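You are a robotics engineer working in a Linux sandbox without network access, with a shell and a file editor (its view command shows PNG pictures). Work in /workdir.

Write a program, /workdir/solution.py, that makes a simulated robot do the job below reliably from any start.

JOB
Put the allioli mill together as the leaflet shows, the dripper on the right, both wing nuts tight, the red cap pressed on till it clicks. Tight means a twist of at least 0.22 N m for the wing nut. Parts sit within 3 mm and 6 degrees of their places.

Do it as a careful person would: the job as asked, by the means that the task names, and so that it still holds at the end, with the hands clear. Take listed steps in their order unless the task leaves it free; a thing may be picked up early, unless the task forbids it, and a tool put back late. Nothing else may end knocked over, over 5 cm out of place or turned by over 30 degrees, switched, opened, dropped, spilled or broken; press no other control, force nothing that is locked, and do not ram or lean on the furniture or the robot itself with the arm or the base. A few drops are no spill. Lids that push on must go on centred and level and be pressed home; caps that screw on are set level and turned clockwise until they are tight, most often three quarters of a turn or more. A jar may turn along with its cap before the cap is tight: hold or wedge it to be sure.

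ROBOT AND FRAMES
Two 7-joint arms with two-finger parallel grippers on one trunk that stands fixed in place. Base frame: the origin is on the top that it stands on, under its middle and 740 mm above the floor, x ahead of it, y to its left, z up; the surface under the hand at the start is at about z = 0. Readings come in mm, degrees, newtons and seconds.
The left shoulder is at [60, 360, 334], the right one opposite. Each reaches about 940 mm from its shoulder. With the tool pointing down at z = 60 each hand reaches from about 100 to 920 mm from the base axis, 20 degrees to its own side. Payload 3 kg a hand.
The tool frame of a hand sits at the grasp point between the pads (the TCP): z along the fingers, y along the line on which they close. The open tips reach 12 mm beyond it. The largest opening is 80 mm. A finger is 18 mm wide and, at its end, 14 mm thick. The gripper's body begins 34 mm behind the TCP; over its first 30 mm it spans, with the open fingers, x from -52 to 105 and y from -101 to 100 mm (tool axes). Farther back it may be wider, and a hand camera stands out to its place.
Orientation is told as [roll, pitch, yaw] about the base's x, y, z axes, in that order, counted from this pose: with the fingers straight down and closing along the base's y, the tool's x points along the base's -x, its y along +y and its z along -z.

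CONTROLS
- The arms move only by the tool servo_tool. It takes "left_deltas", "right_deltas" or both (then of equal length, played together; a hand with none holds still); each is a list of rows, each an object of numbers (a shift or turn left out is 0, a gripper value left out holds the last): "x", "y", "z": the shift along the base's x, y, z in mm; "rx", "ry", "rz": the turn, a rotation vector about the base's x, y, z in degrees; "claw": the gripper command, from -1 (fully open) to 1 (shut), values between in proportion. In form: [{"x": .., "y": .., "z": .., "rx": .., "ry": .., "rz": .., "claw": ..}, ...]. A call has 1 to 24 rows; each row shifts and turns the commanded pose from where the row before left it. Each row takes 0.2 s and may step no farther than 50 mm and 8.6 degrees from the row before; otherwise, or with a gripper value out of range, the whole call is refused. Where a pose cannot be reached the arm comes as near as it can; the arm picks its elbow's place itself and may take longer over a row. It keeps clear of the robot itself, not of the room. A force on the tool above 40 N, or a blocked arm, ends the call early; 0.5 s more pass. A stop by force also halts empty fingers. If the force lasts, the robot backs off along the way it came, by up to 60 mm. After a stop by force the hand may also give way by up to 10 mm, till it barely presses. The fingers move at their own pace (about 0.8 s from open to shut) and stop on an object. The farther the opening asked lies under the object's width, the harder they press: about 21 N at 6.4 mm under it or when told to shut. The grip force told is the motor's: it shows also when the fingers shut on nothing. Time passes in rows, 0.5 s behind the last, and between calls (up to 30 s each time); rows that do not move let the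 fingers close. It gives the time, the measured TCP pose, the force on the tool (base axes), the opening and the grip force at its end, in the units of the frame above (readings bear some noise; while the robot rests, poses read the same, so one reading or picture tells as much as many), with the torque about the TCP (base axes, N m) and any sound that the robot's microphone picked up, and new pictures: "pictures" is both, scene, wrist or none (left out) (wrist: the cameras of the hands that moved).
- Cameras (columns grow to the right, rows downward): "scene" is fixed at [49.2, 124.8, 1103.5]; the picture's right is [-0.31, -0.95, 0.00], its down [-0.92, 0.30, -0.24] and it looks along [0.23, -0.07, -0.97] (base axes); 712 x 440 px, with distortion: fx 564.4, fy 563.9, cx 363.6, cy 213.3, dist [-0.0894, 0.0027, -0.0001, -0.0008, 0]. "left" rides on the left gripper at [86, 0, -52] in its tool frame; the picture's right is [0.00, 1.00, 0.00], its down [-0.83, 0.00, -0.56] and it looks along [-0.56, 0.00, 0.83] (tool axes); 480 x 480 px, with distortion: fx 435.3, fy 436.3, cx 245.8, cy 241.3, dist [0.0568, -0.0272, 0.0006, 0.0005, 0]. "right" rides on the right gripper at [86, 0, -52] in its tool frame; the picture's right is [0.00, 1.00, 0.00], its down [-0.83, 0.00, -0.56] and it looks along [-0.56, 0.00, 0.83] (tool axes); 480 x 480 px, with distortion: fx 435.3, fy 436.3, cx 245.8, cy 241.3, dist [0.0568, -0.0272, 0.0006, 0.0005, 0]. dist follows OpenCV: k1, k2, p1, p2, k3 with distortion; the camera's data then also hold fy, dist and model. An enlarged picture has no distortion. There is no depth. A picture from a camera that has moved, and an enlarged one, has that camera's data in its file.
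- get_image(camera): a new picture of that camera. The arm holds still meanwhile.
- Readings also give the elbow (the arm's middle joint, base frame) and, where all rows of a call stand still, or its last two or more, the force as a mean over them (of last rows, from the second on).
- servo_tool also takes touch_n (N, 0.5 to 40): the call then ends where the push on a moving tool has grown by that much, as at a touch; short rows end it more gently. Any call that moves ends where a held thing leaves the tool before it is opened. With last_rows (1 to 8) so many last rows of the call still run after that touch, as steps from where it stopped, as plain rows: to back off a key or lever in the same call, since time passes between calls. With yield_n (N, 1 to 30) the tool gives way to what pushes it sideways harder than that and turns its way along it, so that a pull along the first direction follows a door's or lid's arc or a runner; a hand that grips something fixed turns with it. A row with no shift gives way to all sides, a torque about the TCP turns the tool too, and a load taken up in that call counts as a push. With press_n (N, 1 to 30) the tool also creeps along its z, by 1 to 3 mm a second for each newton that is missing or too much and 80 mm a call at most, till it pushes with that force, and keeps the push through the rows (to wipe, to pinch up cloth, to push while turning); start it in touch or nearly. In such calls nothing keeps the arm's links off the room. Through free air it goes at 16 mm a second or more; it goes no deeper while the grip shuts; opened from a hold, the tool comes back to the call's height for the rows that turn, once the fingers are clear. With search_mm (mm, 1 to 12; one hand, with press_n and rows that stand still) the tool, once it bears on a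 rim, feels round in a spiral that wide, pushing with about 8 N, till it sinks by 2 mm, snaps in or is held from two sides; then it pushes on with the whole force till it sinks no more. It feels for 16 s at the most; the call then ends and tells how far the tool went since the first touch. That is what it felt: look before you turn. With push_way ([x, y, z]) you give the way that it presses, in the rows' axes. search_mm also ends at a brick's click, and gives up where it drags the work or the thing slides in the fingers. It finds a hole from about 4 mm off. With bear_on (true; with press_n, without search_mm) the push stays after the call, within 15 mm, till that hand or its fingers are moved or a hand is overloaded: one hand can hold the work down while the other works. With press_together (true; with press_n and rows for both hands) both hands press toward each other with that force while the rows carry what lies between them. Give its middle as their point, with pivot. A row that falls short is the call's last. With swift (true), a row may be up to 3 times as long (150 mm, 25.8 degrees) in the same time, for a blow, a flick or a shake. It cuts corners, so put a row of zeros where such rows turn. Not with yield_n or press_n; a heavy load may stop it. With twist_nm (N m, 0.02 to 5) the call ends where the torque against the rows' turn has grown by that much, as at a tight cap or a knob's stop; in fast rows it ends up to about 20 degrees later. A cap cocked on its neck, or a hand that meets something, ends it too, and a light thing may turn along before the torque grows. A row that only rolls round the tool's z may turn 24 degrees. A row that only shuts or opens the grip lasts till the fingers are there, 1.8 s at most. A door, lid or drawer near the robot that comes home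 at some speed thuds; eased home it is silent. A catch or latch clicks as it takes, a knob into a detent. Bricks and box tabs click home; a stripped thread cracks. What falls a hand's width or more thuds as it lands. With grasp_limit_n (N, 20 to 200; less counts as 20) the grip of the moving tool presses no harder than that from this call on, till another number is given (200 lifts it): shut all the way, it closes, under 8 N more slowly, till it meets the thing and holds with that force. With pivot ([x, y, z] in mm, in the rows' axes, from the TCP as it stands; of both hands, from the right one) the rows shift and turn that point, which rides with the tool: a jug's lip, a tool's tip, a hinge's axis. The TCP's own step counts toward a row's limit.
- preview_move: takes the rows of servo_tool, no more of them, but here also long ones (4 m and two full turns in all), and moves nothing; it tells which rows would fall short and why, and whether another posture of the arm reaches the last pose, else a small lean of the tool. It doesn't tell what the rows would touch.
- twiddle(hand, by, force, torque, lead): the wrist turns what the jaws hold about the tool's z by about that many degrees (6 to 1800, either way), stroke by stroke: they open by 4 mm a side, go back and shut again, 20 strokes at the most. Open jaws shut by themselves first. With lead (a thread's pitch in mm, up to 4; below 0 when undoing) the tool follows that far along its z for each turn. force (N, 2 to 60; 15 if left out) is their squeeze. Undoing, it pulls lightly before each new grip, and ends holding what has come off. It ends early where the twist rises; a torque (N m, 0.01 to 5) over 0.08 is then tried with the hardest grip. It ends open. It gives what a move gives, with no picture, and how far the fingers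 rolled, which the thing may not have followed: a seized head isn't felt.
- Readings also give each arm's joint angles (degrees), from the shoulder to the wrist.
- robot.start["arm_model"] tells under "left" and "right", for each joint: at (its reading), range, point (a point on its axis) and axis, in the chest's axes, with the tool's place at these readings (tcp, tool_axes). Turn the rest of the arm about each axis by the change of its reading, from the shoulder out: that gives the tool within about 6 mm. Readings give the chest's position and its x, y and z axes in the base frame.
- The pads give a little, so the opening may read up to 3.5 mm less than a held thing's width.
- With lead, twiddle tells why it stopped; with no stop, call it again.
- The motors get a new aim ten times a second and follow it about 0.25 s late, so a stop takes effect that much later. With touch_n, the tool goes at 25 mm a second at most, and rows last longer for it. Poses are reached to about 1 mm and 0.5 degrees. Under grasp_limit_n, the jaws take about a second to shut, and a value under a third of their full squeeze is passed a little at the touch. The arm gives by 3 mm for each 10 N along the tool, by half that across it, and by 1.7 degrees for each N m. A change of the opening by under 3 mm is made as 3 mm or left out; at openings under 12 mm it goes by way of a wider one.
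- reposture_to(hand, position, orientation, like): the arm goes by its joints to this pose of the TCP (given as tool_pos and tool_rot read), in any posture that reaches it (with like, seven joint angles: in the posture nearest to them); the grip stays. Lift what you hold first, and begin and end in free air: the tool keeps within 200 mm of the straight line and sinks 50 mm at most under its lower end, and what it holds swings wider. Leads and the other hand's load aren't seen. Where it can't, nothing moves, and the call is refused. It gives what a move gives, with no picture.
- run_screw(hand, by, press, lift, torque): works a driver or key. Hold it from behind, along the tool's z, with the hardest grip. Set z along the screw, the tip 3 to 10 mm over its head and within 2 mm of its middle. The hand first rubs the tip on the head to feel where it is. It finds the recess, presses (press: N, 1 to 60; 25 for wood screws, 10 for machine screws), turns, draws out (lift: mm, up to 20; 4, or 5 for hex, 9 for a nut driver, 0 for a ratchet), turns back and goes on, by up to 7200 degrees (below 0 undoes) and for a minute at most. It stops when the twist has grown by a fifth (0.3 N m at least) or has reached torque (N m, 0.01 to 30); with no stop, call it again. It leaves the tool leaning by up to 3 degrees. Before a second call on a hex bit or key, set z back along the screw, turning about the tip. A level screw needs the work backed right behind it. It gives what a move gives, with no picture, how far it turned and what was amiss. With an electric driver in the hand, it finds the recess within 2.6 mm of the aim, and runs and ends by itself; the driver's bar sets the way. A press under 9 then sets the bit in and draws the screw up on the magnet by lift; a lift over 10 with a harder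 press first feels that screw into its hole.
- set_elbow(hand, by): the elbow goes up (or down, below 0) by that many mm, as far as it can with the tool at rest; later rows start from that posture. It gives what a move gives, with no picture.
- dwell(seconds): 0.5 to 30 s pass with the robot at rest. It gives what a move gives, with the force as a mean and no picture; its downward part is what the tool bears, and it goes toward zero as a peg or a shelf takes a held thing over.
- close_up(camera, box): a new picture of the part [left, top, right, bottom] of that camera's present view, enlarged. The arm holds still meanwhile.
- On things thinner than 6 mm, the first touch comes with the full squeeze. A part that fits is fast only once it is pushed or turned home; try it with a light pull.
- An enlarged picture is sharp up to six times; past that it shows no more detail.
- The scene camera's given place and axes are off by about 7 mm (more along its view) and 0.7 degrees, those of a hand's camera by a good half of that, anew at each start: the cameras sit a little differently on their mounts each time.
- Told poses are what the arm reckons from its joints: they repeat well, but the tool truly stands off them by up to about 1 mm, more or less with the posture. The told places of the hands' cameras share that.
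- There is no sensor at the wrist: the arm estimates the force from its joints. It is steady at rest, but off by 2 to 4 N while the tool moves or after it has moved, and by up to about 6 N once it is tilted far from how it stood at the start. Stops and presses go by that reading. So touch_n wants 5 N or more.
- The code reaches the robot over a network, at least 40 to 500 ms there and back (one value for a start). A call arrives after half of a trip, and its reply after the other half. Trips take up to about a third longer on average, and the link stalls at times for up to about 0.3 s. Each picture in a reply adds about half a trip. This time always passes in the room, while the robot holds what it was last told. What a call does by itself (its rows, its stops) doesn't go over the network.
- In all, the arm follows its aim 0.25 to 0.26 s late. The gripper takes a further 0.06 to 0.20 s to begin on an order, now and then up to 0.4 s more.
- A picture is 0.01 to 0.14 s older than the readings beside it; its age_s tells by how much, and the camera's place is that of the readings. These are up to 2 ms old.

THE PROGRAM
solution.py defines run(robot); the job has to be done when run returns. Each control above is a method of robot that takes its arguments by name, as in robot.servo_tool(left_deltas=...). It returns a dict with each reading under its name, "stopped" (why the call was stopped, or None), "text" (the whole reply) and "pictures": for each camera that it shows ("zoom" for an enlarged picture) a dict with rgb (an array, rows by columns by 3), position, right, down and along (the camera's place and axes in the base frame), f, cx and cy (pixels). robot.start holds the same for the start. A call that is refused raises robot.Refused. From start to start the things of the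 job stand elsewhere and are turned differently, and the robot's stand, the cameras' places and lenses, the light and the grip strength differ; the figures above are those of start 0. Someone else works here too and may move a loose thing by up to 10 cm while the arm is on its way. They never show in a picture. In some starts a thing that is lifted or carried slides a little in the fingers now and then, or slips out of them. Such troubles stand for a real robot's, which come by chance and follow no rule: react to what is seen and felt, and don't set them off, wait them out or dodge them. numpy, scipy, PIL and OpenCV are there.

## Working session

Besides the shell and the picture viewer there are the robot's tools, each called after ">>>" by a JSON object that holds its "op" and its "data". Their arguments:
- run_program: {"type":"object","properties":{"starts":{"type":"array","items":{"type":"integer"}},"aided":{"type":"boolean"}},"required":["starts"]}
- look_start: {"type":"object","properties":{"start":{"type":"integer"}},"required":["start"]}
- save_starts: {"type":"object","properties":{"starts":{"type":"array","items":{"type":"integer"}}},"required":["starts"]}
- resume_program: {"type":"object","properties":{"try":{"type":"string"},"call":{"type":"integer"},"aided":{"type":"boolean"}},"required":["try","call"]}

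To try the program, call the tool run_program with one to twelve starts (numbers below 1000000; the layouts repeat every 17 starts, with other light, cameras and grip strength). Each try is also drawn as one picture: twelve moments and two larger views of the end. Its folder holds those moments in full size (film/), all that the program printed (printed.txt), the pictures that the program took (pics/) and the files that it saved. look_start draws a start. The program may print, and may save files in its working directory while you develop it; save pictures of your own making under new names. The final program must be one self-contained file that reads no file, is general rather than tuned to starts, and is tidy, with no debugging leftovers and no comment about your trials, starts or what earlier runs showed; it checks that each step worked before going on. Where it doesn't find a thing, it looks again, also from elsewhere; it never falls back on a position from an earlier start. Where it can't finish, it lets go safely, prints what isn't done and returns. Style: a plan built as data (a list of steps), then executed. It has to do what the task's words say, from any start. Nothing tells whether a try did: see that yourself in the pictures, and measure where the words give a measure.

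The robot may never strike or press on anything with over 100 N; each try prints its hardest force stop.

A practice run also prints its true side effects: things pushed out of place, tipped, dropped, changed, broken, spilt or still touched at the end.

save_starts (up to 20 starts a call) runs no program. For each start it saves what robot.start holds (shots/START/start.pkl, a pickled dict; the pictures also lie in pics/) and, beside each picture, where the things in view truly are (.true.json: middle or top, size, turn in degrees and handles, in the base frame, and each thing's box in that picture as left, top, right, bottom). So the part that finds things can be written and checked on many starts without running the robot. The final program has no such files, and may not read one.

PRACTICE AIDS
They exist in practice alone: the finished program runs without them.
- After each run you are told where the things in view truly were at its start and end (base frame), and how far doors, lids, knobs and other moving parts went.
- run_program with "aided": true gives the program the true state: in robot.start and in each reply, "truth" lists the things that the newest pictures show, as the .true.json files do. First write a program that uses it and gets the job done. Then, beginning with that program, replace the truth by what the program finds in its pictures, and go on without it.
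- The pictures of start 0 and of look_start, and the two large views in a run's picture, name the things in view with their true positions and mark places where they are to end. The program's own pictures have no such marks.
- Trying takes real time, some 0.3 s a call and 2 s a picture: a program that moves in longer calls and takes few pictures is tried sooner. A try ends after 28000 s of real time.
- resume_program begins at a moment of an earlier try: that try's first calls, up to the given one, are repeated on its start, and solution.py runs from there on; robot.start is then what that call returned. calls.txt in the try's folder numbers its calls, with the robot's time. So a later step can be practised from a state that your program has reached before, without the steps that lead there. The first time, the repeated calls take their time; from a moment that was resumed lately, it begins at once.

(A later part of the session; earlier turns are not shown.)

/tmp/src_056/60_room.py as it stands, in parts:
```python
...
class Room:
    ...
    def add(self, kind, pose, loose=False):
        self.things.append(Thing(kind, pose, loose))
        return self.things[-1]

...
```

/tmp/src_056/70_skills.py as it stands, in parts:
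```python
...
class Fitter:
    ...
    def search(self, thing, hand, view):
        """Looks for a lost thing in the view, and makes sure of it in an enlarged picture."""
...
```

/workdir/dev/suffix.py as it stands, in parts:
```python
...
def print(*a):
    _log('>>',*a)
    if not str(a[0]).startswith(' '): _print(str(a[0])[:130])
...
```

View /workdir/runs/056_start264/film.png

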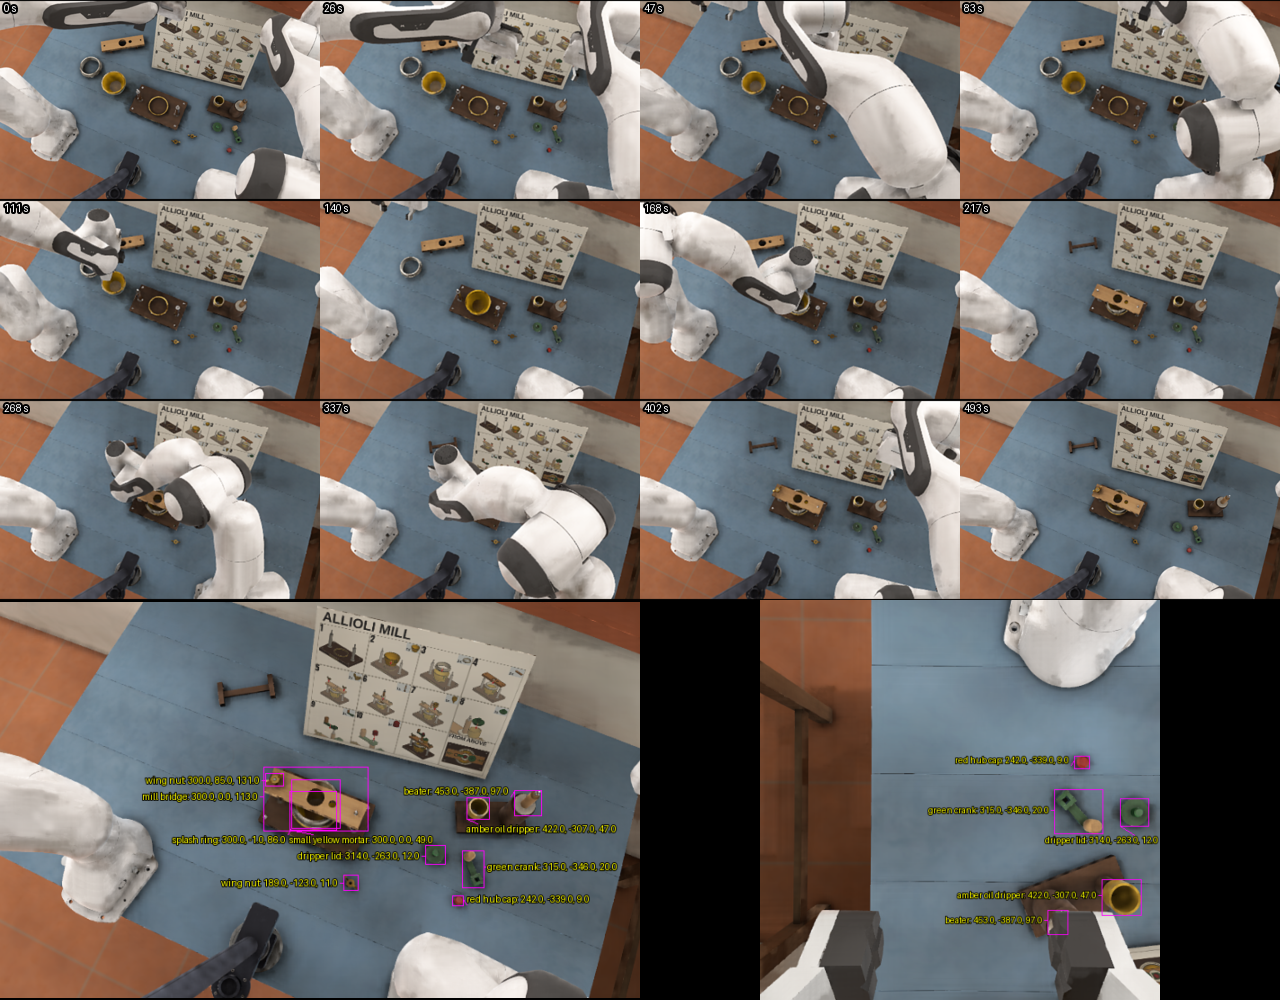

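```bash
cd /workdir; sed -n '/^\[253 /,$p' runs/056_start264*/log.txt | cut -c1-260 | head -50
```

```text
[253   419]     servo r 1  [187.5, -125.2, 16.2] [0.0, 14.9, 45.3] F [1.0, 1.8, -0.2] Mz 0.02 op 47.6   
[254   421]     servo r 1  [187.5, -125.2, 16.2] [0.0, 14.8, 45.3] F [1.1, 1.4, -0.2] Mz 0.01 op 15.3   
[255   422]     servo r 3  [187.5, -125.0, 28.4] [0.0, 14.9, 45.4] F [1.1, 2.0, -1.1] Mz -0.09 op 15.3   
[257   429]     servo r 18  [406.0, -373.9, 97.6] [-3.0, 10.4, 14.7] F [-1.0, 2.1, 4.9] Mz -0.09 op 15.3 [0, 1, -1, 160, -12, 30, -6] STOP stops so far: 1, the hardest at 54 N | stopped in row 18 (right hand): the force on the tool passed its limit at 54 N (th
[257   429] >> right wing nut: the right hand was stopped: stopped in row 18 (right hand): the force on the tool passed its limit at 54 N (the readings are from after the stop); the commanded pose is now the measured one
[257   429]   RECOVER; last text: ['stopped in row 18 (right hand): the force on the tool passed its limit at 54 N (the readings are from after the stop); the commanded pose is now the measured one']
[258   430]     servo r 1  [406.1, -373.7, 97.7] [-2.9, 10.5, 14.6] F [-1.1, 2.1, 4.6] Mz -0.1 op 15.3   stops so far: 1, the hardest at 54 N
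[259   431]     servo r 4 {'touch_n': 15.0} [405.1, -373.1, 108.3] [-2.7, 10.8, 14.8] F [-0.2, 0.8, -0.5] Mz -0.11 op 15.3   stops so far: 1, the hardest at 54 N
[261   434]     servo r 6  [405.7, -373.3, 98.0] [-2.0, 11.1, 14.9] F [-0.5, 1.2, 1.3] Mz 0.01 op 15.3  STOP stops so far: 2, the hardest at 54 N | stopped in row 4 (right hand): the force on the tool passed its limit at 40 N (the readings are from after the s
[261   434] >> right wing nut: the right hand was stopped: stopped in row 4 (right hand): the force on the tool passed its limit at 40 N (the readings are from after the stop); the commanded pose is now the measured one
[261   434]   RECOVER; last text: ['stopped in row 4 (right hand): the force on the tool passed its limit at 40 N (the readings are from after the stop); the commanded pose is now the measured one']
[262   435]     servo r 1  [405.6, -373.3, 98.0] [-2.0, 11.1, 14.9] F [-0.4, 0.6, 1.0] Mz 0.02 op 15.3   stops so far: 2, the hardest at 54 N
[263   436]     servo r 4 {'touch_n': 15.0} [405.8, -373.0, 109.7] [-1.9, 11.2, 14.9] F [-0.7, 0.7, -1.0] Mz 0.08 op 15.3   stops so far: 2, the hardest at 54 N
[265   440]     servo r 6  [405.4, -373.1, 97.8] [-1.9, 11.4, 14.9] F [-0.5, 1.8, 0.4] Mz 0.17 op 15.3  STOP stops so far: 3, the hardest at 54 N | stopped in row 4 (right hand): the force on the tool passed its limit at 40 N (the readings are from after the s
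[265   440] >> right wing nut: the right hand was stopped: stopped in row 4 (right hand): the force on the tool passed its limit at 40 N (the readings are from after the stop); the commanded pose is now the measured one
[265   440]   RECOVER; last text: ['stopped in row 4 (right hand): the force on the tool passed its limit at 40 N (the readings are from after the stop); the commanded pose is now the measured one']
[266   441]     servo r 1  [405.6, -373.0, 98.0] [-2.1, 11.6, 14.9] F [-0.4, 1.6, 0.7] Mz 0.12 op 15.3   stops so far: 3, the hardest at 54 N
[267   442]     servo r 4 {'touch_n': 15.0} [405.8, -372.8, 109.7] [-2.0, 11.8, 15.0] F [0.3, 2.0, -1.1] Mz -0.14 op 15.3   stops so far: 3, the hardest at 54 N
[269   445]     servo r 6  [405.5, -373.3, 97.7] [-2.1, 11.9, 14.8] F [-0.7, 2.0, 1.5] Mz 0.12 op 15.3  STOP stops so far: 4, the hardest at 54 N | stopped in row 4 (right hand): the force on the tool passed its limit at 40 N (the readings are from after the s
[269   445] >> right wing nut: the right hand was stopped: stopped in row 4 (right hand): the force on the tool passed its limit at 40 N (the readings are from after the stop); the commanded pose is now the measured one
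[269   445]   RECOVER; last text: ['stopped in row 4 (right hand): the force on the tool passed its limit at 40 N (the readings are from after the stop); the commanded pose is now the measured one']
[270   446]     servo r 1  [405.3, -373.3, 97.7] [-2.1, 11.9, 14.8] F [-0.8, 1.9, 1.0] Mz 0.14 op 15.3   stops so far: 4, the hardest at 54 N
[271   448]     servo r 4 {'touch_n': 15.0} [404.9, -373.1, 109.1] [-2.1, 12.0, 14.9] F [0.1, 1.0, -1.0] Mz -0.13 op 15.3   stops so far: 4, the hardest at 54 N
[273   451]     servo r 6  [405.2, -373.1, 98.2] [-1.8, 12.2, 14.9] F [0.5, 1.5, 1.9] Mz 0.02 op 15.3  STOP stops so far: 5, the hardest at 54 N | stopped in row 4 (right hand): the force on the tool passed its limit at 40 N (the readings are from after the st
[273   451] >> right wing nut: the right hand was stopped: stopped in row 4 (right hand): the force on the tool passed its limit at 40 N (the readings are from after the stop); the commanded pose is now the measured one
[273   451]   RECOVER; last text: ['stopped in row 4 (right hand): the force on the tool passed its limit at 40 N (the readings are from after the stop); the commanded pose is now the measured one']
[274   452]     servo r 1  [405.1, -373.1, 98.2] [-1.8, 12.3, 14.9] F [0.9, 1.4, 1.2] Mz 0.03 op 15.3   stops so far: 5, the hardest at 54 N
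[275   453]     servo r 4 {'touch_n': 15.0} [405.1, -373.7, 110.0] [-1.8, 12.4, 14.9] F [1.0, 2.1, 0.7] Mz -0.1 op 15.3   stops so far: 5, the hardest at 54 N
[277   456]     servo r 6  [405.2, -373.8, 98.8] [-1.5, 12.7, 14.9] F [-0.1, 1.6, 2.6] Mz 0.04 op 15.3  STOP stops so far: 6, the hardest at 54 N | stopped in row 4 (right hand): the force on the tool passed its limit at 40 N (the readings are from after the s
[277   456] >> right wing nut: the right hand was stopped: stopped in row 4 (right hand): the force on the tool passed its limit at 40 N (the readings are from after the stop); the commanded pose is now the measured one
[277   456]   RECOVER; last text: ['stopped in row 4 (right hand): the force on the tool passed its limit at 40 N (the readings are from after the stop); the commanded pose is now the measured one']
[278   457]     servo r 1  [405.2, -373.7, 98.8] [-1.5, 12.7, 14.9] F [0.4, 1.9, 2.5] Mz 0.07 op 15.3   stops so far: 6, the hardest at 54 N
[279   458]     servo r 4 {'touch_n': 15.0} [404.9, -373.6, 110.6] [-1.5, 12.9, 14.9] F [1.0, 1.1, 0.3] Mz -0.23 op 15.3   stops so far: 6, the hardest at 54 N
[281   462]     servo r 6  [404.3, -374.1, 98.9] [-1.7, 13.0, 14.8] F [-1.4, 0.8, 5.2] Mz 0.1 op 15.3  STOP stops so far: 7, the hardest at 54 N | stopped in row 4 (right hand): the force on the tool passed its limit at 40 N (the readings are from after the st
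[281   462] >> right wing nut: the right hand was stopped: stopped in row 4 (right hand): the force on the tool passed its limit at 40 N (the readings are from after the stop); the commanded pose is now the measured one
[281   462]   RECOVER; last text: ['stopped in row 4 (right hand): the force on the tool passed its limit at 40 N (the readings are from after the stop); the commanded pose is now the measured one']
[282   462]     servo r 1  [404.7, -374.2, 98.8] [-1.7, 12.9, 14.8] F [-1.3, 0.7, 5.0] Mz 0.13 op 15.3   stops so far: 7, the hardest at 54 N
[283   464]     servo r 4 {'touch_n': 15.0} [404.2, -374.1, 109.8] [-1.5, 13.3, 14.9] F [0.0, 1.1, -0.4] Mz -0.06 op 15.3   stops so far: 7, the hardest at 54 N
[285   467]     servo r 6  [404.5, -374.5, 98.7] [-1.3, 13.0, 14.8] F [-0.9, 2.2, 2.8] Mz 0.17 op 15.3  STOP stops so far: 8, the hardest at 54 N | stopped in row 4 (right hand): the force on the tool passed its limit at 40 N (the readings are from after the s
[285   467] >> right wing nut: the right hand was stopped: stopped in row 4 (right hand): the force on the tool passed its limit at 40 N (the readings are from after the stop); the commanded pose is now the measured one
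[285   467]   RECOVER; last text: ['stopped in row 4 (right hand): the force on the tool passed its limit at 40 N (the readings are from after the stop); the commanded pose is now the measured one']
[286   468]     servo r 1  [404.4, -374.4, 98.7] [-1.3, 13.0, 14.8] F [-0.7, 2.0, 1.9] Mz 0.15 op 15.3   stops so far: 8, the hardest at 54 N
[287   469]     servo r 4 {'touch_n': 15.0} [403.6, -374.4, 110.6] [-1.2, 13.2, 14.9] F [0.6, 1.0, -0.7] Mz -0.16 op 15.3   stops so far: 8, the hardest at 54 N
[289   472]     servo r 6  [404.9, -374.4, 99.5] [-0.8, 13.5, 15.0] F [-0.8, 2.1, 2.4] Mz 0.22 op 15.3  STOP stops so far: 9, the hardest at 54 N | stopped in row 4 (right hand): the force on the tool passed its limit at 40 N (the readings are from after the s
[289   472] >> right wing nut: the right hand was stopped: stopped in row 4 (right hand): the force on the tool passed its limit at 40 N (the readings are from after the stop); the commanded pose is now the measured one
[289   472]   RECOVER; last text: ['stopped in row 4 (right hand): the force on the tool passed its limit at 40 N (the readings are from after the stop); the commanded pose is now the measured one']
[290   473]     servo r 1  [404.8, -374.5, 99.5] [-0.8, 13.5, 15.0] F [-0.4, 1.8, 2.6] Mz 0.18 op 15.3   stops so far: 9, the hardest at 54 N
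[291   474]     servo r 4 {'touch_n': 15.0} [404.1, -374.7, 111.0] [-0.7, 13.8, 15.0] F [0.5, 1.4, -0.7] Mz -0.09 op 15.3   stops so far: 9, the hardest at 54 N
[293   478]     servo r 6  [404.0, -374.4, 99.2] [-0.8, 13.4, 14.8] F [-0.4, 1.0, 1.1] Mz 0.12 op 15.3  STOP stops so far: 10, the hardest at 54 N | stopped in row 4 (right hand): the force on the tool passed its limit at 40 N (the readings are from after the 
[293   478] >> right wing nut: the right hand was stopped: stopped in row 4 (right hand): the force on the tool passed its limit at 40 N (the readings are from after the stop); the commanded pose is now the measured one
```

```bash
cd /workdir; cat > /tmp/moved.py <<'E'
import glob,re,numpy as np
n=0
for d in sorted(glob.glob('runs/0*')):
    try: L=open(d+'/log.txt').read().split('\n')
    except: continue
    if not any('calibrate' in l for l in L[:80]): continue
    n+=1
    last={}; slipped=set(); step=''; ev=[]
    for l in L:
        m=re.search(r'>> ([a-z ]+)$',l)
        if m: step=m[1]
        if 'left the tool; the comm' in l and '>>' in l or 'DROPPED' in l: slipped.add(step.split()[-1])
        m=re.search(r'identify i\d+ ([a-z ]+) \(',l)
        if m and m[1].split()[-1] not in slipped and m[1] not in [e[0] for e in ev]:
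            ev.append((m[1],step,l[:11],l[l.index('('):][:50]))
    ev=[e for e in ev if not (e[0].split()[-1] in e[1] and e[3].startswith('((')) ]
    if ev: print(d[5:],ev)
print(n)
E
python /tmp/moved.py | cut -c1-260
```

```text
034_start127 [('red cap', 'red cap', '[375   636]', '(None, [210.2, -287.0, 0.0], 0, 0, 0.92) 3s true [')]
034_start130 [('splash ring', 'splash ring', '[ 68    95]', '(None, [185.7, 504.5, 0.0], 0, 0, 0.85) 0s true [(')]
034_start134 [('mortar', 'mortar', '[ 41    58]', '(None, [295.6, 250.9, 0.0], 0, 0, 0.78) 0s true [(')]
037_start128 [('crank', 'left wing nut', '[998  2014]', '(None, [296.2, -361.1, 0.0], -138, 0, 0.89) 8s tru'), ('beater', 'left wing nut', '[1156  2349', '(None, [404.4, -310.5, 15.0], 46, 0, 0.88) 6s true'), ('holder', 'left wing nut', '[1160  2364', '(None, 
038_start208 [('wing nut', 'right wing nut', '[226   434]', '(None, [402.9, 58.5, 0.0], 149, 0, 0.97) 16s true ')]
038_start210 [('wing nut', 'left wing nut', '[139   202]', '(None, [378.3, 175.9, 0.0], 53, 0, 0.93) 9s true [')]
038_start214 [('wing nut', 'left wing nut', '[129   172]', '(None, [395.6, -177.9, 0.0], 50, 0, 0.89) 12s true')]
039_start205 [('wing nut', 'splash ring', '[339   358]', '(None, [238.0, -193.7, 0.0], 86, 0, 0.88) 32s true'), ('bridge', 'splash ring', '[369   410]', '(None, [373.9, 193.1, 14.0], -55, 0, 0.9) 1s true '), ('crank', 'splash ring', '[505   565]', '(None, [332
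039_start208 [('bridge', 'splash ring', '[ 96   146]', '(None, [491.4, 312.0, 14.0], -62, 0, 0.94) 1s true')]
039_start215 [('mortar', 'mortar', '[ 41    57]', '(None, [300.2, 381.3, 0.0], 0, 0, 0.74) 0s true [(')]
040_start215 [('wing nut', 'bridge', '[406   524]', '(None, [254.9, -82.8, 0.0], 110, 0, 0.9) 17s true '), ('crank', 'bridge', '[678   898]', '(None, [181.8, -224.9, 0.0], -99, 0, 0.89) 11s tru'), ('beater', 'bridge', '[683   920]', '(None, [453.0, -192.9, 15.
040_start216 [('dripper lid', 'beater', '[383   695]', '(None, [249.4, -306.7, 0.0], 0, 0, 0.93) 6s true [')]
041_start221 [('mortar', 'mortar', '[ 42    61]', '(None, [298.7, 364.1, 0.0], 0, 0, 0.83) 2s true []')]
041_start231 [('wing nut', 'right wing nut', '[224   486]', '(None, [306.3, 203.6, 0.0], 128, 0, 0.91) 17s true')]
042_start225 [('crank', 'crank', '[235   370]', '(None, [324.4, -346.4, 0.0], -124, 0, 0.84) 50s tr')]
042_start228 [('dripper lid', 'beater', '[143   196]', '(None, [336.1, -137.3, 0.0], 0, 0, 0.94) 7s true [')]
043_start229 [('mortar', 'mortar', '[ 42    70]', '(None, [349.9, 249.2, 0.0], 0, 0, 0.64) 1s true [(')]
043_start231 [('wing nut', 'bridge', '[501  1032]', '(None, [288.4, -206.8, 0.0], 86, 0, 0.86) 16s true')]
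044_start243 [('beater', 'right wing nut', '[221   416]', '(None, [465.1, -161.7, 15.0], 73, 0, 0.87) 16s tru')]
050_start209 [('dripper lid', 'dripper lid', '[228   335]', '(None, [351.7, -274.5, 0.0], 0, 0, 0.92) 12s true ')]
052_start252 [('wing nut', 'left wing nut', '[125   163]', '(None, [455.9, -103.8, 0.0], 145, 0, 0.95) 32s tru')]
052_start257 [('wing nut', 'left wing nut', '[115   159]', '(None, [197.5, -207.3, 0.0], 94, 0, 0.94) 17s true')]
052_start261 [('wing nut', 'left wing nut', '[148   256]', '(None, [337.3, 176.6, 0.0], 51, 0, 0.93) 26s true ')]
055_start207 [('wing nut', 'left wing nut', '[225   353]', '(None, [481.0, -167.9, 0.0], 75, 0, 0.92) 17s true')]
055_start213 [('wing nut', 'left wing nut', '[225   344]', '(None, [399.0, -56.0, 0.0], 13, 0, 0.88) 23s true ')]
056_start262 [('mortar', 'mortar', '[ 42    84]', '(None, [298.7, 210.1, 0.0], 0, 0, 0.85) 13s true [')]
056_start271 [('dripper lid', 'dripper lid', '[335   629]', '(None, [482.6, -418.6, 0.0], 0, 0, 0.91) 15s true ')]
137
```

```bash
cd /workdir; cat src/40_vision.py | sed -n 130,316p
```

```text
    def trace(self, change):
        """The edge points that show, their pixels and their normals in the picture."""
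        pose = self.placing(change)
        eye = pose.inverse().p
        points, tangents = self.shape.edges(eye)
        shown = points[:, 2] > self.sunk
        shown[shown] = ~self.view.covered((self.view.camera @ pose)(points[shown]), self.blockers)
        shown[shown] = ~self.shape.hides(points[shown], eye)
        points, tangents = points[shown], tangents[shown]
        pixels = self.view.pixels(pose(points))
        along = unit(self.view.pixels(pose(points + 0.1 * tangents)) - pixels)
        return points, pixels, along[:, ::-1] * (1, -1)

    def motion(self, change, spread, points, pixels):
        """How far each point moves in the picture when an unknown changes by its spread."""
        return np.stack([(self.view.pixels(self.placing(change + 0.01 * step)(points)) - pixels) / 0.01
                         for step in np.diag(spread)[spread > 0]], 2)

    def support(self, change):
        """The share of its edge points that lie on an edge of the picture, and their number."""
        _, pixels, normals = self.trace(change)
        if len(pixels) < 8:
            return 0.0, len(pixels)
        offsets, weights = self.view.edge_offsets(pixels, normals, 3)
        return float(np.mean((np.abs(offsets) < 1.3) * np.minimum(1, 3 * weights))), len(pixels)


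def rough_change(sights, spread):
    """The change that lays the most points on edges of their direction, found by ever finer random tries."""
    traces, none = [], np.zeros(len(spread))
    for sight in sights:
        points, pixels, normals = (part[::len(part) // 160 + 1] for part in sight.trace(none))
        if len(points) >= 8:
            traces.append((sight.view, pixels, normals, sight.motion(none, spread, points, pixels)))
    chance = np.random.default_rng(0)
    best = np.zeros((1, np.count_nonzero(spread)))
    for width in (1.0, 0.5, 0.25, 0.12, 0.06):
        count = 300 * best.shape[1]
        tries = np.vstack([best, chance.choice(best, count) + width * chance.normal(size=(count, best.shape[1]))])
        merit = np.zeros(len(tries))
        for view, pixels, normals, motion in traces:
            travel = np.linalg.norm(np.einsum('pku,pk->pu', motion, normals), axis=1).mean()
            moved = pixels[:, None] + (motion @ tries.T).transpose(0, 2, 1)
            merit += view.line_agreement(moved, normals, max(0.8, 0.18 * width * travel)) * min(1, len(pixels) / 60)
        best = tries[np.argsort(-merit / (1 + 0.02 * (tries ** 2).sum(1)))[:30]]
    none[spread > 0] = best[0] * spread[spread > 0]
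    return none


def align(sights, spread):
    """The change of the unknowns that lays the shapes on the pictures' edges.
    spread: how far each unknown is expected to be off."""
    spread = np.array(spread, float)
    free = spread > 0
    change = rough_change(sights, spread)
    for reach in (6, 4, 3, 2.5, 2.5):
        slopes, offsets, weights = [], [], []
        for sight in sights:
            points, pixels, normals = sight.trace(change)
            if len(points) >= 8:
                found = sight.view.edge_offsets(pixels, normals, reach)
                slopes.append(np.einsum('pku,pk->pu', sight.motion(change, spread, points, pixels), normals))
                offsets.append(found[0])
                weights.append(found[1] * min(1.0, 60 / len(points)))
        if not slopes:
            break
        slopes, offsets, weights = np.vstack(slopes), np.concatenate(offsets), np.concatenate(weights)
        noise, step = max(0.6, reach / 4), np.zeros(free.sum())
        for _ in range(6):
            trust = weights / noise ** 2 / (1 + ((offsets - slopes @ step) / (1.3 * noise)) ** 2) ** 2
            step = np.linalg.solve(slopes.T @ (slopes * trust[:, None]) + np.eye(len(step)),
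                                   slopes.T @ (trust * offsets) - change[free] / spread[free])
        change[free] += step * spread[free]
    return change


def fit(views, shape, pose, spread, blockers=(), sunk=-1.0, about=None):
    """The pose near the given one at which the shape matches the views; spread is in the axes of about."""
    about, within = (about, about.inverse() @ pose) if about else (pose, Pose())
    sights = [Sight(view, shape, lambda change, back=view.camera.inverse(): back @ about.nudged(change) @ within,
                    blockers, sunk) for view in views]
    change = align(sights, spread)
    supports, counts = np.array([sight.support(change) for sight in sights]).T
    support = float(supports @ counts / max(counts.sum(), 40))
    return Match(about.nudged(change) @ within, support)


def tint_share(views, colour, weight, points, pool=lambda table: table):
    """For a table of points: how far the views agree that they have (or, by the weight's sign, lack) the colour."""
    agreed, seen = 0.03, 0.05
    for view in views:
        pixels = view.project(points)
        clear, shown = sample(view.mask('clear'), pixels, 0), sample(view.mask(colour), pixels, 0)
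        agreed, seen = agreed + pool(clear * (shown if weight > 0 else 1 - shown)), seen + pool(clear)
    return agreed / seen


def blend(shares, kind):
    """From 0 to 1: how well all of a kind's colours are met."""
    weights = [abs(tint[2]) for tint in kind.tints]
    return np.exp(sum(weight * np.log(share + 0.01) for weight, share in zip(weights, shares)) / sum(weights))


def likely_places(views, kind, height):
    """Yields upright poses at that height at which the colours suit that kind of thing, the best first."""
    extent = max(np.abs(points[:, :2]).max() for _, points, _ in kind.tints) * 1.42
    cell = 2.0 if extent < 100 else 3.0 if extent < 200 else 5.0
    half = int(extent / cell) + 2
    field = np.vstack([view.field(height) for view in views])
    margin = half * cell + np.linalg.norm(kind.tints[0][1].mean(0)[:2])
    axes = (np.arange(low - margin, high + margin, cell) for low, high in zip(field.min(0), field.max(0)))
    grid = np.stack(np.meshgrid(*axes, indexing='ij'), -1)
    layers = [tint_share(views, colour, weight, np.dstack([grid, np.full(grid.shape[:2], points[0, 2] + height)]))
              for colour, points, weight in kind.tints]
    yaws = np.arange(0, kind.period, min(20.0, 200 * cell / extent)) if kind.period else [0.0]
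    rows, columns = np.array(grid.shape[:2]) - 2 * half
    best, best_yaw = np.zeros((2, rows, columns), np.float32)
    for yaw in yaws:
        shares = []
        for layer, (_, points, _) in zip(layers, kind.tints):
            cells = np.round(points @ turn([0, 0, yaw]).T / cell).astype(int)[:, :2] + half
            shares.append(sum(layer[i:i + rows, j:j + columns] for i, j in cells) / len(cells))
        merit = blend(shares, kind)
        best_yaw[merit > best] = yaw
        best = np.maximum(best, merit)
    while best.max() > 0.63:
        i, j = np.unravel_index(best.argmax(), best.shape)
        yield Pose.upright(*grid[i + half, j + half], height, best_yaw[i, j])
        cv2.circle(best, (int(j), int(i)), int(max(24, extent / 3) / cell), 0, -1)


def fit_turned(views, kind, pose, spread, *others, **options):
    """Fits from the given turn and from those that may be mistaken for it."""
    match = fit(views, kind.shape, pose, spread, *others, **options)
    for angle in (angle for angle in kind.guesses if 0 < abs(angle) < 90):
        turned = fit(views, kind.shape, pose.spun(angle), (*spread[:5], abs(angle) / 4), *others, **options)
        match = turned if turned.support > match.support + 0.03 else match
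    if kind.mark and fit(views, kind.mark, match.pose.spun(180), (0.5, 0.5, 0, 0, 0, 0), *others).support > FOUND:
        return fit(views, kind.shape, match.pose.spun(180), spread, *others, **options)
    return match


def resting_spread(kind, pose, spread):
    """How far a resting thing may be off, give or take that many mm. Only one that stands level has a known height."""
    swing = min(15.0, 60 * spread / np.abs(kind.shape.points[:, :2]).max()) if kind.period else 0
    return (spread, spread, 1, 5, 3, swing) if kind.lying or pose.tilt > 0.01 else (spread, spread, 0, 0, 0, swing)


def with_colours(match, views, kind):
    """The match, its support lowered where the colours don't suit."""
    shares = [tint_share(views, colour, weight, match.pose(points)[None], np.mean)
              for colour, points, weight in kind.tints]
    return match._replace(support=match.support * np.clip((blend(shares, kind) - 0.45) / 0.3, 0, 1))


def best_of(matches):
    return max(matches, key=lambda match: match.support)


def seek(views, kind, height=0.0, count=1, is_free=lambda pose: True):
    """The best matches of that kind of thing, resting at that height."""
    matches = []
    for pose in islice(filter(is_free, likely_places(views, kind, height)), count + 3):
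        fits = (fit(views, kind.shape, pose.spun(angle), resting_spread(kind, pose, 4), sunk=kind.sunk)
                for angle in kind.guesses)
        match = best_of(with_colours(match, views, kind) for match in fits)
        if match.support > FOUND and all(match.pose.gap(other.pose)[0] > 15 for other in matches):
            matches.append(match)
    return sorted(matches, key=lambda match: -match.support)[:count]


def seek_propped(view, kind, height, is_free=lambda pose: True):
    """Yields matches of a thing that may lean on something, at about that height.
    With so much left open a match comes easily, so it counts for a little less."""
    leans = [(0, 0)] if kind.lying else [(0, 0), (25, 0), (-25, 0), (0, 20), (0, -20)]
    for pose, lean in product(islice(filter(is_free, likely_places([view], kind, height)), 3), leans):
        pose = pose.nudged([0, 0, 0, *lean, 0])
        for size in (1.0, 1.0, 0.6, 0.3):
            match = fit_turned([view], kind, pose, size * np.array([5, 5, 8, 12, 8, 4 if kind.period else 0]))
            pose = match.pose
        match = with_colours(match, [view], kind if kind.lying else kind._replace(tints=kind.tints[:1]))
        yield match._replace(support=0.9 * match.support)


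def finger_places(tool, opening):
    return [(FINGER, tool @ Pose([0, side * opening / 2, 0], turn([0, 0, 90 - 90 * side]))) for side in (-1, 1)]
```

```bash
cd /workdir; grep -n "identify\|fit f.*BEATER\|fit f.*DRIPPER\|>>" runs/044_start243*/log.txt | head -24 | cut -c1-150; echo; sed -n '/>> right wing nut$/,/>> right nut tight/p' runs/056_start270*/log.txt | grep -E ">>|identify|approach" | cut -c1-190 | head -70
```

```text
33:[ 34    51] >> mortar
57:[ 54    82] >>    short 0.4
62:[ 58    86] >>    CHECK [0.3 0.  0. ] 0.3 0.0
63:[ 58    86] >> splash ring
88:[ 80   116] >>    short -0.1
93:[ 84   120] >>    CHECK [ 1.  -1.1 -0.4] 0.3 0.0
94:[ 84   120] >> bridge
121:[106   152] >>    short -0.9
127:[110   155] >>    CHECK [-0.1 -0.1 -0.5] 0.1 0.2
128:[110   155] >> left wing nut
132:[116   163]   fit f037 BEATER p [462.1, -184.0, 15.0] yaw -83.8 tilt 0.0 d [-0.1, 0.4, 0.0] [0.0, 0.0, 1.2] sup 0.87 n 353
153:[130   181] >> left wing nut: the right hand was stopped: stopped in row 6 (right hand): the held thing left the tool; the commanded pose is now t
158:[135   186]   fit f047 BEATER p [461.8, -184.1, 15.0] yaw -83.1 tilt 0.0 d [0.1, -0.4, 0.0] [0.0, 0.0, 0.7] sup 0.86 n 353
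159:[135   186]   fit f048 DRIPPER p [454.2, -99.6, 16.0] yaw 0.0 tilt 0.0 d [-0.1, -0.3, 0.0] [0.0, 0.0, 0.0] sup 1.00 n 115
164:[135   186]   identify i053 wing nut ((180, 90), [411.3, -185.2, -0.1], 101, 13, 0.85) 24s true []
165:[136   186]   identify i054 wing nut (None, [409.5, -186.1, 0.0], 18, 0, 0.73) 10s true []
190:[156   250] >>    short -0.3
197:[160   253] >>    CHECK [ 0.2 -0.1 -0.3] 0.4 92.0
198:[160   253] >> left nut tight
237:[194   372] >>    CHECK [-0.7  0.1  0.7] 0.7
238:[194   372] >> right wing nut
241:[198   378]   fit f074 BEATER p [461.9, -184.2, 15.0] yaw -83.1 tilt 0.0 d [0.1, 0.2, 0.0] [0.0, 0.0, 0.1] sup 0.84 n 353
242:[198   378]   fit f075 DRIPPER p [454.1, -99.7, 16.0] yaw 0.0 tilt 0.0 d [-0.1, -0.1, 0.0] [0.0, 0.0, 0.0] sup 0.99 n 121
262:[212   403] >> right wing nut: the wing nut is not between the fingers

[173   316] >> right wing nut
[182   331]  approach ('wing nut', 'left', None, 'pinch', 3, 345, 37, [0.0, 0.0], 'yaw', -15, 'lean', 30, 'open', np.float64(47.4), 'room 19.6 strain 0.18') 5.3s
[193   347] >> right wing nut: the left hand was stopped: stopped in row 18 (left hand): the held thing left the tool; the commanded pose is now the measured one
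[200   355]   identify i078 wing nut [] 40s true []
[206   388]   identify i080 wing nut ((180, 90), [320.6, 31.1, 119.7], -35, 8, 0.74) 63s true []
[207   388]   identify i081 wing nut [] 60s true []
[208   388]   identify i082 wing nut ((90, 108), [329.5, 31.2, 120.0], -124, 2, 0.63) 77s true []
[214   487]   identify i086 wing nut ((180, 90), [318.0, 32.3, 119.9], -13, 3, 0.72) 83s true []
[215   487]   identify i087 wing nut [] 60s true []
[216   487]   identify i088 wing nut [] 38s true []
[217   487]   identify i089 wing nut [] 41s true []
[223   616]   identify i091 wing nut ((180, 90), [320.0, 30.9, 119.9], 167, 7, 0.84) 42s true []
[224   616]   identify i092 wing nut ((180, 90), [318.4, 32.4, 119.8], -13, 0, 0.61) 40s true []
[225   616]   identify i093 wing nut [] 35s true []
[226   616]   identify i094 wing nut [] 31s true []
[232   745]   identify i097 wing nut ((180, 90), [318.4, 30.4, 119.6], 180, 1, 0.82) 41s true []
[233   745]   identify i098 wing nut ((180, 90), [307.2, 114.0, 16.1], 123, 5, 0.59) 40s true []
[234   745]   identify i099 wing nut ((180, 90), [319.2, 31.2, 119.3], -12, 3, 0.77) 39s true []
[238   843]  approach ('wing nut', 'right', (180, 90), 'pinch', 0, 180, 37, [0.0, 0.0], 'yaw', -192, 'lean', -20, 'open', 53.4, 'room 4.8 strain 0.00') 11.2s
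[239   843]   identify i103 wing nut ((125, 90), [76.7, 214.7, -0.5], 110, 6, 0.57) 42s true []
[240   843]   identify i104 wing nut [] 30s true []
[240   843] >> right wing nut: the wing nut is not where it was
[245   911]   identify i110 wing nut ((90, 90), [518.4, -142.9, 16.1], 144, 2, 0.66) 23s true []
[246   911]   identify i111 wing nut [] 9s true []
[252   950]   identify i113 wing nut ((180, 90), [319.8, 30.9, 119.8], -14, 6, 0.87) 40s true []
[253   950]   identify i114 wing nut [] 34s true []
[259  1018]   identify i117 wing nut ((180, 90), [319.3, 30.6, 119.6], -13, 3, 0.8) 39s true []
[260  1018]   identify i118 wing nut ((180, 90), [271.8, -22.4, 120.0], -180, 1, 0.6) 38s true []
[261  1018]   identify i119 wing nut ((180, 90), [319.2, 31.3, 119.2], 167, 3, 0.85) 39s true []
[264  1113]  approach ('wing nut', 'right', (180, 90), 'pinch', 0, 180, 37, [0.0, 0.0], 'yaw', -13, 'lean', -20, 'open', 53.4, 'room 4.7 strain 0.00') 12.9s
[265  1113]   identify i123 wing nut ((90, 108), [314.3, -95.8, 15.2], 129, 6, 0.56) 38s true []
[266  1113]   identify i124 wing nut [] 31s true []
[266  1113] >> right wing nut: the wing nut is not where it was
[270  1178]   identify i130 wing nut [] 19s true []
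[276  1204]   identify i132 wing nut ((180, 90), [319.5, 31.7, 119.8], 171, 5, 0.79) 38s true []
[277  1204]   identify i133 wing nut ((180, 90), [318.3, 32.5, 119.7], -13, 0, 0.57) 34s true []
[278  1204]   identify i134 wing nut ((180, 90), [318.5, 32.5, 119.5], -138, 2, 0.61) 34s true []
[279  1204]   identify i135 wing nut [] 33s true []
[285  1333]   identify i138 wing nut ((180, 90), [319.4, 30.5, 119.7], 169, 3, 0.81) 39s true []
[286  1333]   identify i139 wing nut ((90, 72), [275.3, -14.1, 120.0], 0, 1, 0.65) 40s true []
[287  1333]   identify i140 wing nut ((180, 90), [319.0, 31.1, 119.3], 168, 2, 0.78) 38s true []
[290  1427]  approach ('wing nut', 'right', (180, 90), 'pinch', 0, 180, 37, [0.0, 0.0], 'yaw', -12, 'lean', -20, 'open', 53.4, 'room 4.8 strain 0.00') 10.6s
[291  1427]   identify i144 wing nut ((180, 90), [512.8, -44.9, 15.2], -56, 7, 0.62) 39s true []
[292  1427]   identify i145 wing nut [] 25s true []
[293  1427]   identify i146 wing nut ((125, 90), [380.0, -75.2, 0.2], 127, 12, 0.59) 40s true []
[294  1427]   identify i147 wing nut [] 26s true []
[294  1427] >> right wing nut: the wing nut is not where it was
[298  1543]   identify i153 wing nut [] 16s true []
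[304  1567]   identify i155 wing nut ((180, 90), [319.8, 30.9, 119.9], 166, 6, 0.81) 30s true []
[305  1567]   identify i156 wing nut ((90, 90), [274.7, 19.4, 119.9], 0, 0, 0.56) 18s true []
[306  1567]   identify i157 wing nut ((180, 90), [318.4, 32.5, 119.4], -152, 1, 0.63) 16s true []
[307  1567]   identify i158 wing nut [] 26s true []
[313  1668]   identify i161 wing nut ((180, 90), [319.1, 30.9, 119.6], 168, 3, 0.84) 21s true []
[314  1668]   identify i162 wing nut ((180, 90), [264.0, 43.8, 16.0], 149, 8, 0.55) 28s true []
[315  1668]   identify i163 wing nut ((180, 90), [319.0, 31.2, 119.3], 168, 2, 0.82) 30s true []
[318  1753]  approach ('wing nut', 'right', (180, 90), 'pinch', 2, 300, 16, [-0.0, -0.0], 'yaw', -252, 'lean', 0, 'open', np.float64(26.46410161513775), 'room 6.3 strain 0.00') 14.7s
[319  1753]   identify i167 wing nut ((90, 108), [253.0, 233.4, 0.1], -167, 1, 0.61) 33s true []
[320  1753]   identify i168 wing nut [] 22s true []
[321  1753]   identify i169 wing nut [] 33s true []
[321  1753] >> right wing nut: the wing nut is not where it was
[325  1841]   identify i175 wing nut ((90, 108), [425.2, -223.4, -0.2], 4, 5, 0.56) 18s true []
[326  1841]   identify i176 wing nut [] 9s true []
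[332  1876]   identify i178 wing nut ((180, 90), [320.4, 33.4, 120.1], -12, 7, 0.86) 31s true []
[333  1876]   identify i179 wing nut ((180, 90), [299.7, 85.9, 119.9], 143, 6, 0.76) 27s true []
[338  1944]  approach ('wing nut', 'right', (180, 90), 'pinch', 2, 300, 16, [-0.0, -0.0], 'yaw', 83, 'lean', 0, 'open', np.float64(26.46410161513775), 'room 6.9 strain 0.00') 13.8s
[339  1944]   identify i183 wing nut (None, [319.7, 33.0, 120.0], 84, 0, 0.89) 35s true []
[340  1944]   identify i184 wing nut (None, [319.7, 33.1, 120.0], 101, 0, 0.56) 34s true []
[341  1944]   identify i185 wing nut [] 24s true []
[342  1944]   identify i186 wing nut [] 30s true []
[342  1944] >> right wing nut: the wing nut is not where it was
```

```bash
cd /workdir; sed -n '/^\[338 /,/>> right nut tight/p' runs/056_start270*/log.txt | grep -E ">>|identify|approach|fit f.*(x|NUT) " | cut -c1-170 | head -60; cat dev/mont.py; ls runs/056_start270*/ | grep -E "^(f10[0-2]|i097|i099|i183|f18[0-2]|i178).*jpg"
```

```text
[338  1944]  approach ('wing nut', 'right', (180, 90), 'pinch', 2, 300, 16, [-0.0, -0.0], 'yaw', 83, 'lean', 0, 'open', np.float64(26.46410161513775), 'room 6.9 strain 0.
[339  1944]   fit f180 x p [297.1, 81.0, 118.4] yaw 136.8 tilt 2.6 d [-1.0, 5.5, -0.9] [5.2, -1.8, -5.8] sup 0.44
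[339  1944]   fit f181 x p [297.2, 81.5, 118.9] yaw 100.0 tilt 4.0 d [-4.1, 3.1, -0.5] [4.6, 0.5, 2.3] sup 0.37
[339  1944]   fit f182 x p [296.4, 82.1, 119.0] yaw -179.6 tilt 18.3 d [3.7, 3.4, -0.5] [-13.4, -2.4, -7.6] sup 0.35
[339  1944]   identify i183 wing nut (None, [319.7, 33.0, 120.0], 84, 0, 0.89) 35s true []
[340  1944]   identify i184 wing nut (None, [319.7, 33.1, 120.0], 101, 0, 0.56) 34s true []
[341  1944]   identify i185 wing nut [] 24s true []
[342  1944]   identify i186 wing nut [] 30s true []
[342  1944] >> right wing nut: the wing nut is not where it was
[346  2064]   identify i192 wing nut [] 16s true []
[352  2087]   identify i194 wing nut ((180, 90), [319.9, 31.7, 119.9], 179, 6, 0.74) 32s true []
[353  2087]   identify i195 wing nut ((180, 90), [318.4, 32.4, 119.9], -13, 0, 0.57) 28s true []
[354  2087]   identify i196 wing nut ((90, 90), [345.7, 38.3, 15.9], 51, 5, 0.58) 28s true []
[358  2177]   identify i198 wing nut ((90, 108), [265.1, 92.4, 16.0], -71, 1, 0.79) 32s true []
[359  2177]   identify i199 wing nut [] 26s true []
[360  2177]   identify i200 wing nut ((90, 72), [230.5, -29.5, 13.7], 25, 30, 0.67) 32s true []
[361  2177]   identify i201 wing nut [] 30s true []
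[367  2302]   identify i204 wing nut ((180, 90), [320.1, 34.5, 119.8], 170, 11, 0.84) 31s true []
[368  2302]   identify i205 wing nut ((180, 90), [307.1, 114.6, 16.2], -58, 4, 0.64) 32s true []
[369  2302]   identify i206 wing nut ((180, 90), [319.0, 29.1, 119.7], 169, 5, 0.87) 30s true []
[372  2397]  approach ('wing nut', 'right', (180, 90), 'pinch', 4, 240, 16, [-0.0, -0.0], 'yaw', 49, 'lean', 0, 'open', np.float64(26.46410161513776), 'room 6.7 strain 0.
[373  2397]   fit f207 x p [315.5, 25.6, 119.0] yaw 167.2 tilt 4.7 d [2.9, 4.0, -0.8] [1.1, -2.2, -1.4] sup 0.46
[373  2397]   fit f208 x p [316.2, 27.1, 119.5] yaw 123.2 tilt 2.6 d [-0.0, 3.5, -0.2] [-1.4, -2.9, -0.6] sup 0.37
[373  2397]   fit f209 x p [316.9, 27.0, 119.5] yaw -140.0 tilt 7.8 d [2.9, 0.5, -0.2] [2.7, 1.6, 6.2] sup 0.34
[373  2397]   identify i210 wing nut (None, [319.2, 32.6, 120.0], 83, 0, 0.9) 35s true []
[374  2397]   identify i211 wing nut (None, [319.2, 32.7, 120.0], 84, 0, 0.72) 37s true []
[377  2461]  approach ('wing nut', 'right', None, 'pinch', 0, 0, 17, [0.0, 0.0], 'yaw', 84, 'lean', 0, 'open', np.float64(31.0), 'room 5.3 strain 0.00') 9.8s
[378  2461]   fit f212 NUT p [319.5, 32.6, 120.0] yaw 82.2 tilt 0.0 d [-0.1, -0.3, 0.0] [0.0, 0.0, -1.3] sup 0.91
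[378  2461]   fit f213 NUT p [319.5, 32.7, 120.0] yaw 139.8 tilt 0.0 d [-0.3, -0.1, 0.0] [0.0, 0.0, -3.7] sup 0.50
[378  2461]   fit f214 NUT p [319.5, 32.7, 120.0] yaw 27.4 tilt 0.0 d [0.2, -0.2, 0.0] [0.0, 0.0, 3.8] sup 0.50
[381  2465]   fit f215 NUT p [319.9, 33.0, 120.0] yaw 82.6 tilt 0.0 d [0.4, -0.3, 0.0] [0.0, 0.0, 0.4] sup 0.93
[387  2472]   fit f216 NUT p [297.5, -84.3, 146.7] yaw 5.8 tilt 0.1 d [-1.7, 0.5, -0.3] [0.1, -0.2, 5.8] sup 0.80
[387  2472]   fit f217 NUT p [297.6, -84.4, 146.6] yaw 65.9 tilt 0.4 d [-1.6, 0.5, -0.4] [-0.2, 0.0, 5.8] sup 0.69
[387  2472]   fit f218 NUT p [297.6, -84.4, 146.6] yaw -58.5 tilt 0.2 d [-1.6, 0.5, -0.4] [-0.1, -0.1, 1.4] sup 0.59
[387  2472]   fit f219 NUT p [297.9, -84.4, 146.5] yaw 7.1 tilt 0.2 d [-1.2, 0.5, -0.5] [0.2, -0.4, 7.0] sup 0.90
[387  2472]   fit f220 NUT p [297.7, -84.4, 146.5] yaw 7.1 tilt 0.0 d [-0.2, -0.0, 0.0] [-0.2, 0.2, 0.0] sup 0.84
[394  2480]   fit f222 NUT p [299.2, -84.9, 125.6] yaw 1.2 tilt 0.6 d [0.3, -0.5, -0.6] [-0.6, 0.2, 0.9] sup 0.91
[394  2480]   fit f223 NUT p [299.1, -84.9, 125.8] yaw 53.0 tilt 0.8 d [-0.3, -0.5, -0.5] [-0.4, 0.7, -7.2] sup 0.50
[394  2480]   fit f224 NUT p [299.0, -84.9, 125.9] yaw -64.1 tilt 0.6 d [0.5, -0.1, -0.3] [-0.2, -0.5, -4.3] sup 0.47
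[394  2480] >> right nut tight
import sys, pickle, numpy as np
from PIL import Image, ImageDraw
def load(p):
    if p.endswith('.pkl'):
        r=pickle.load(open(p,'rb')); pic=list(r['pictures'].values())[0]; return Image.fromarray(pic['rgb'])
    return Image.open(p).convert('RGB')
def mont(paths, out, cols=3, rot=True, size=480):
    n=len(paths); rows=(n+cols-1)//cols
    W=Image.new('RGB',(size*min(cols,n),size*rows))
    for j,p in enumerate(paths):
        im=load(p)
        if rot and im.size[0]==im.size[1]: im=im.rotate(180)
        s=size/max(im.size); im=im.resize((int(im.size[0]*s),int(im.size[1]*s)),Image.LANCZOS)
        ImageDraw.Draw(im).text((3,3),p.split('/')[-1],fill=(255,255,0))
        W.paste(im,((j%cols)*size,(j//cols)*size))
    W.save(out)
if __name__=='__main__':
    a=sys.argv[1:]; size=480; cols=3
    while a[0].startswith('-'):
        if a[0]=='-s': size=int(a[1])
        if a[0]=='-c': cols=int(a[1])
        a=a[2:]
    mont(a,'/tmp/m.png',cols=cols,size=size)
f100_x.jpg
f101_x.jpg
f102_x.jpg
f180_x.jpg
f181_x.jpg
f182_x.jpg
i097.jpg
i099.jpg
i178.jpg
i183.jpg
```

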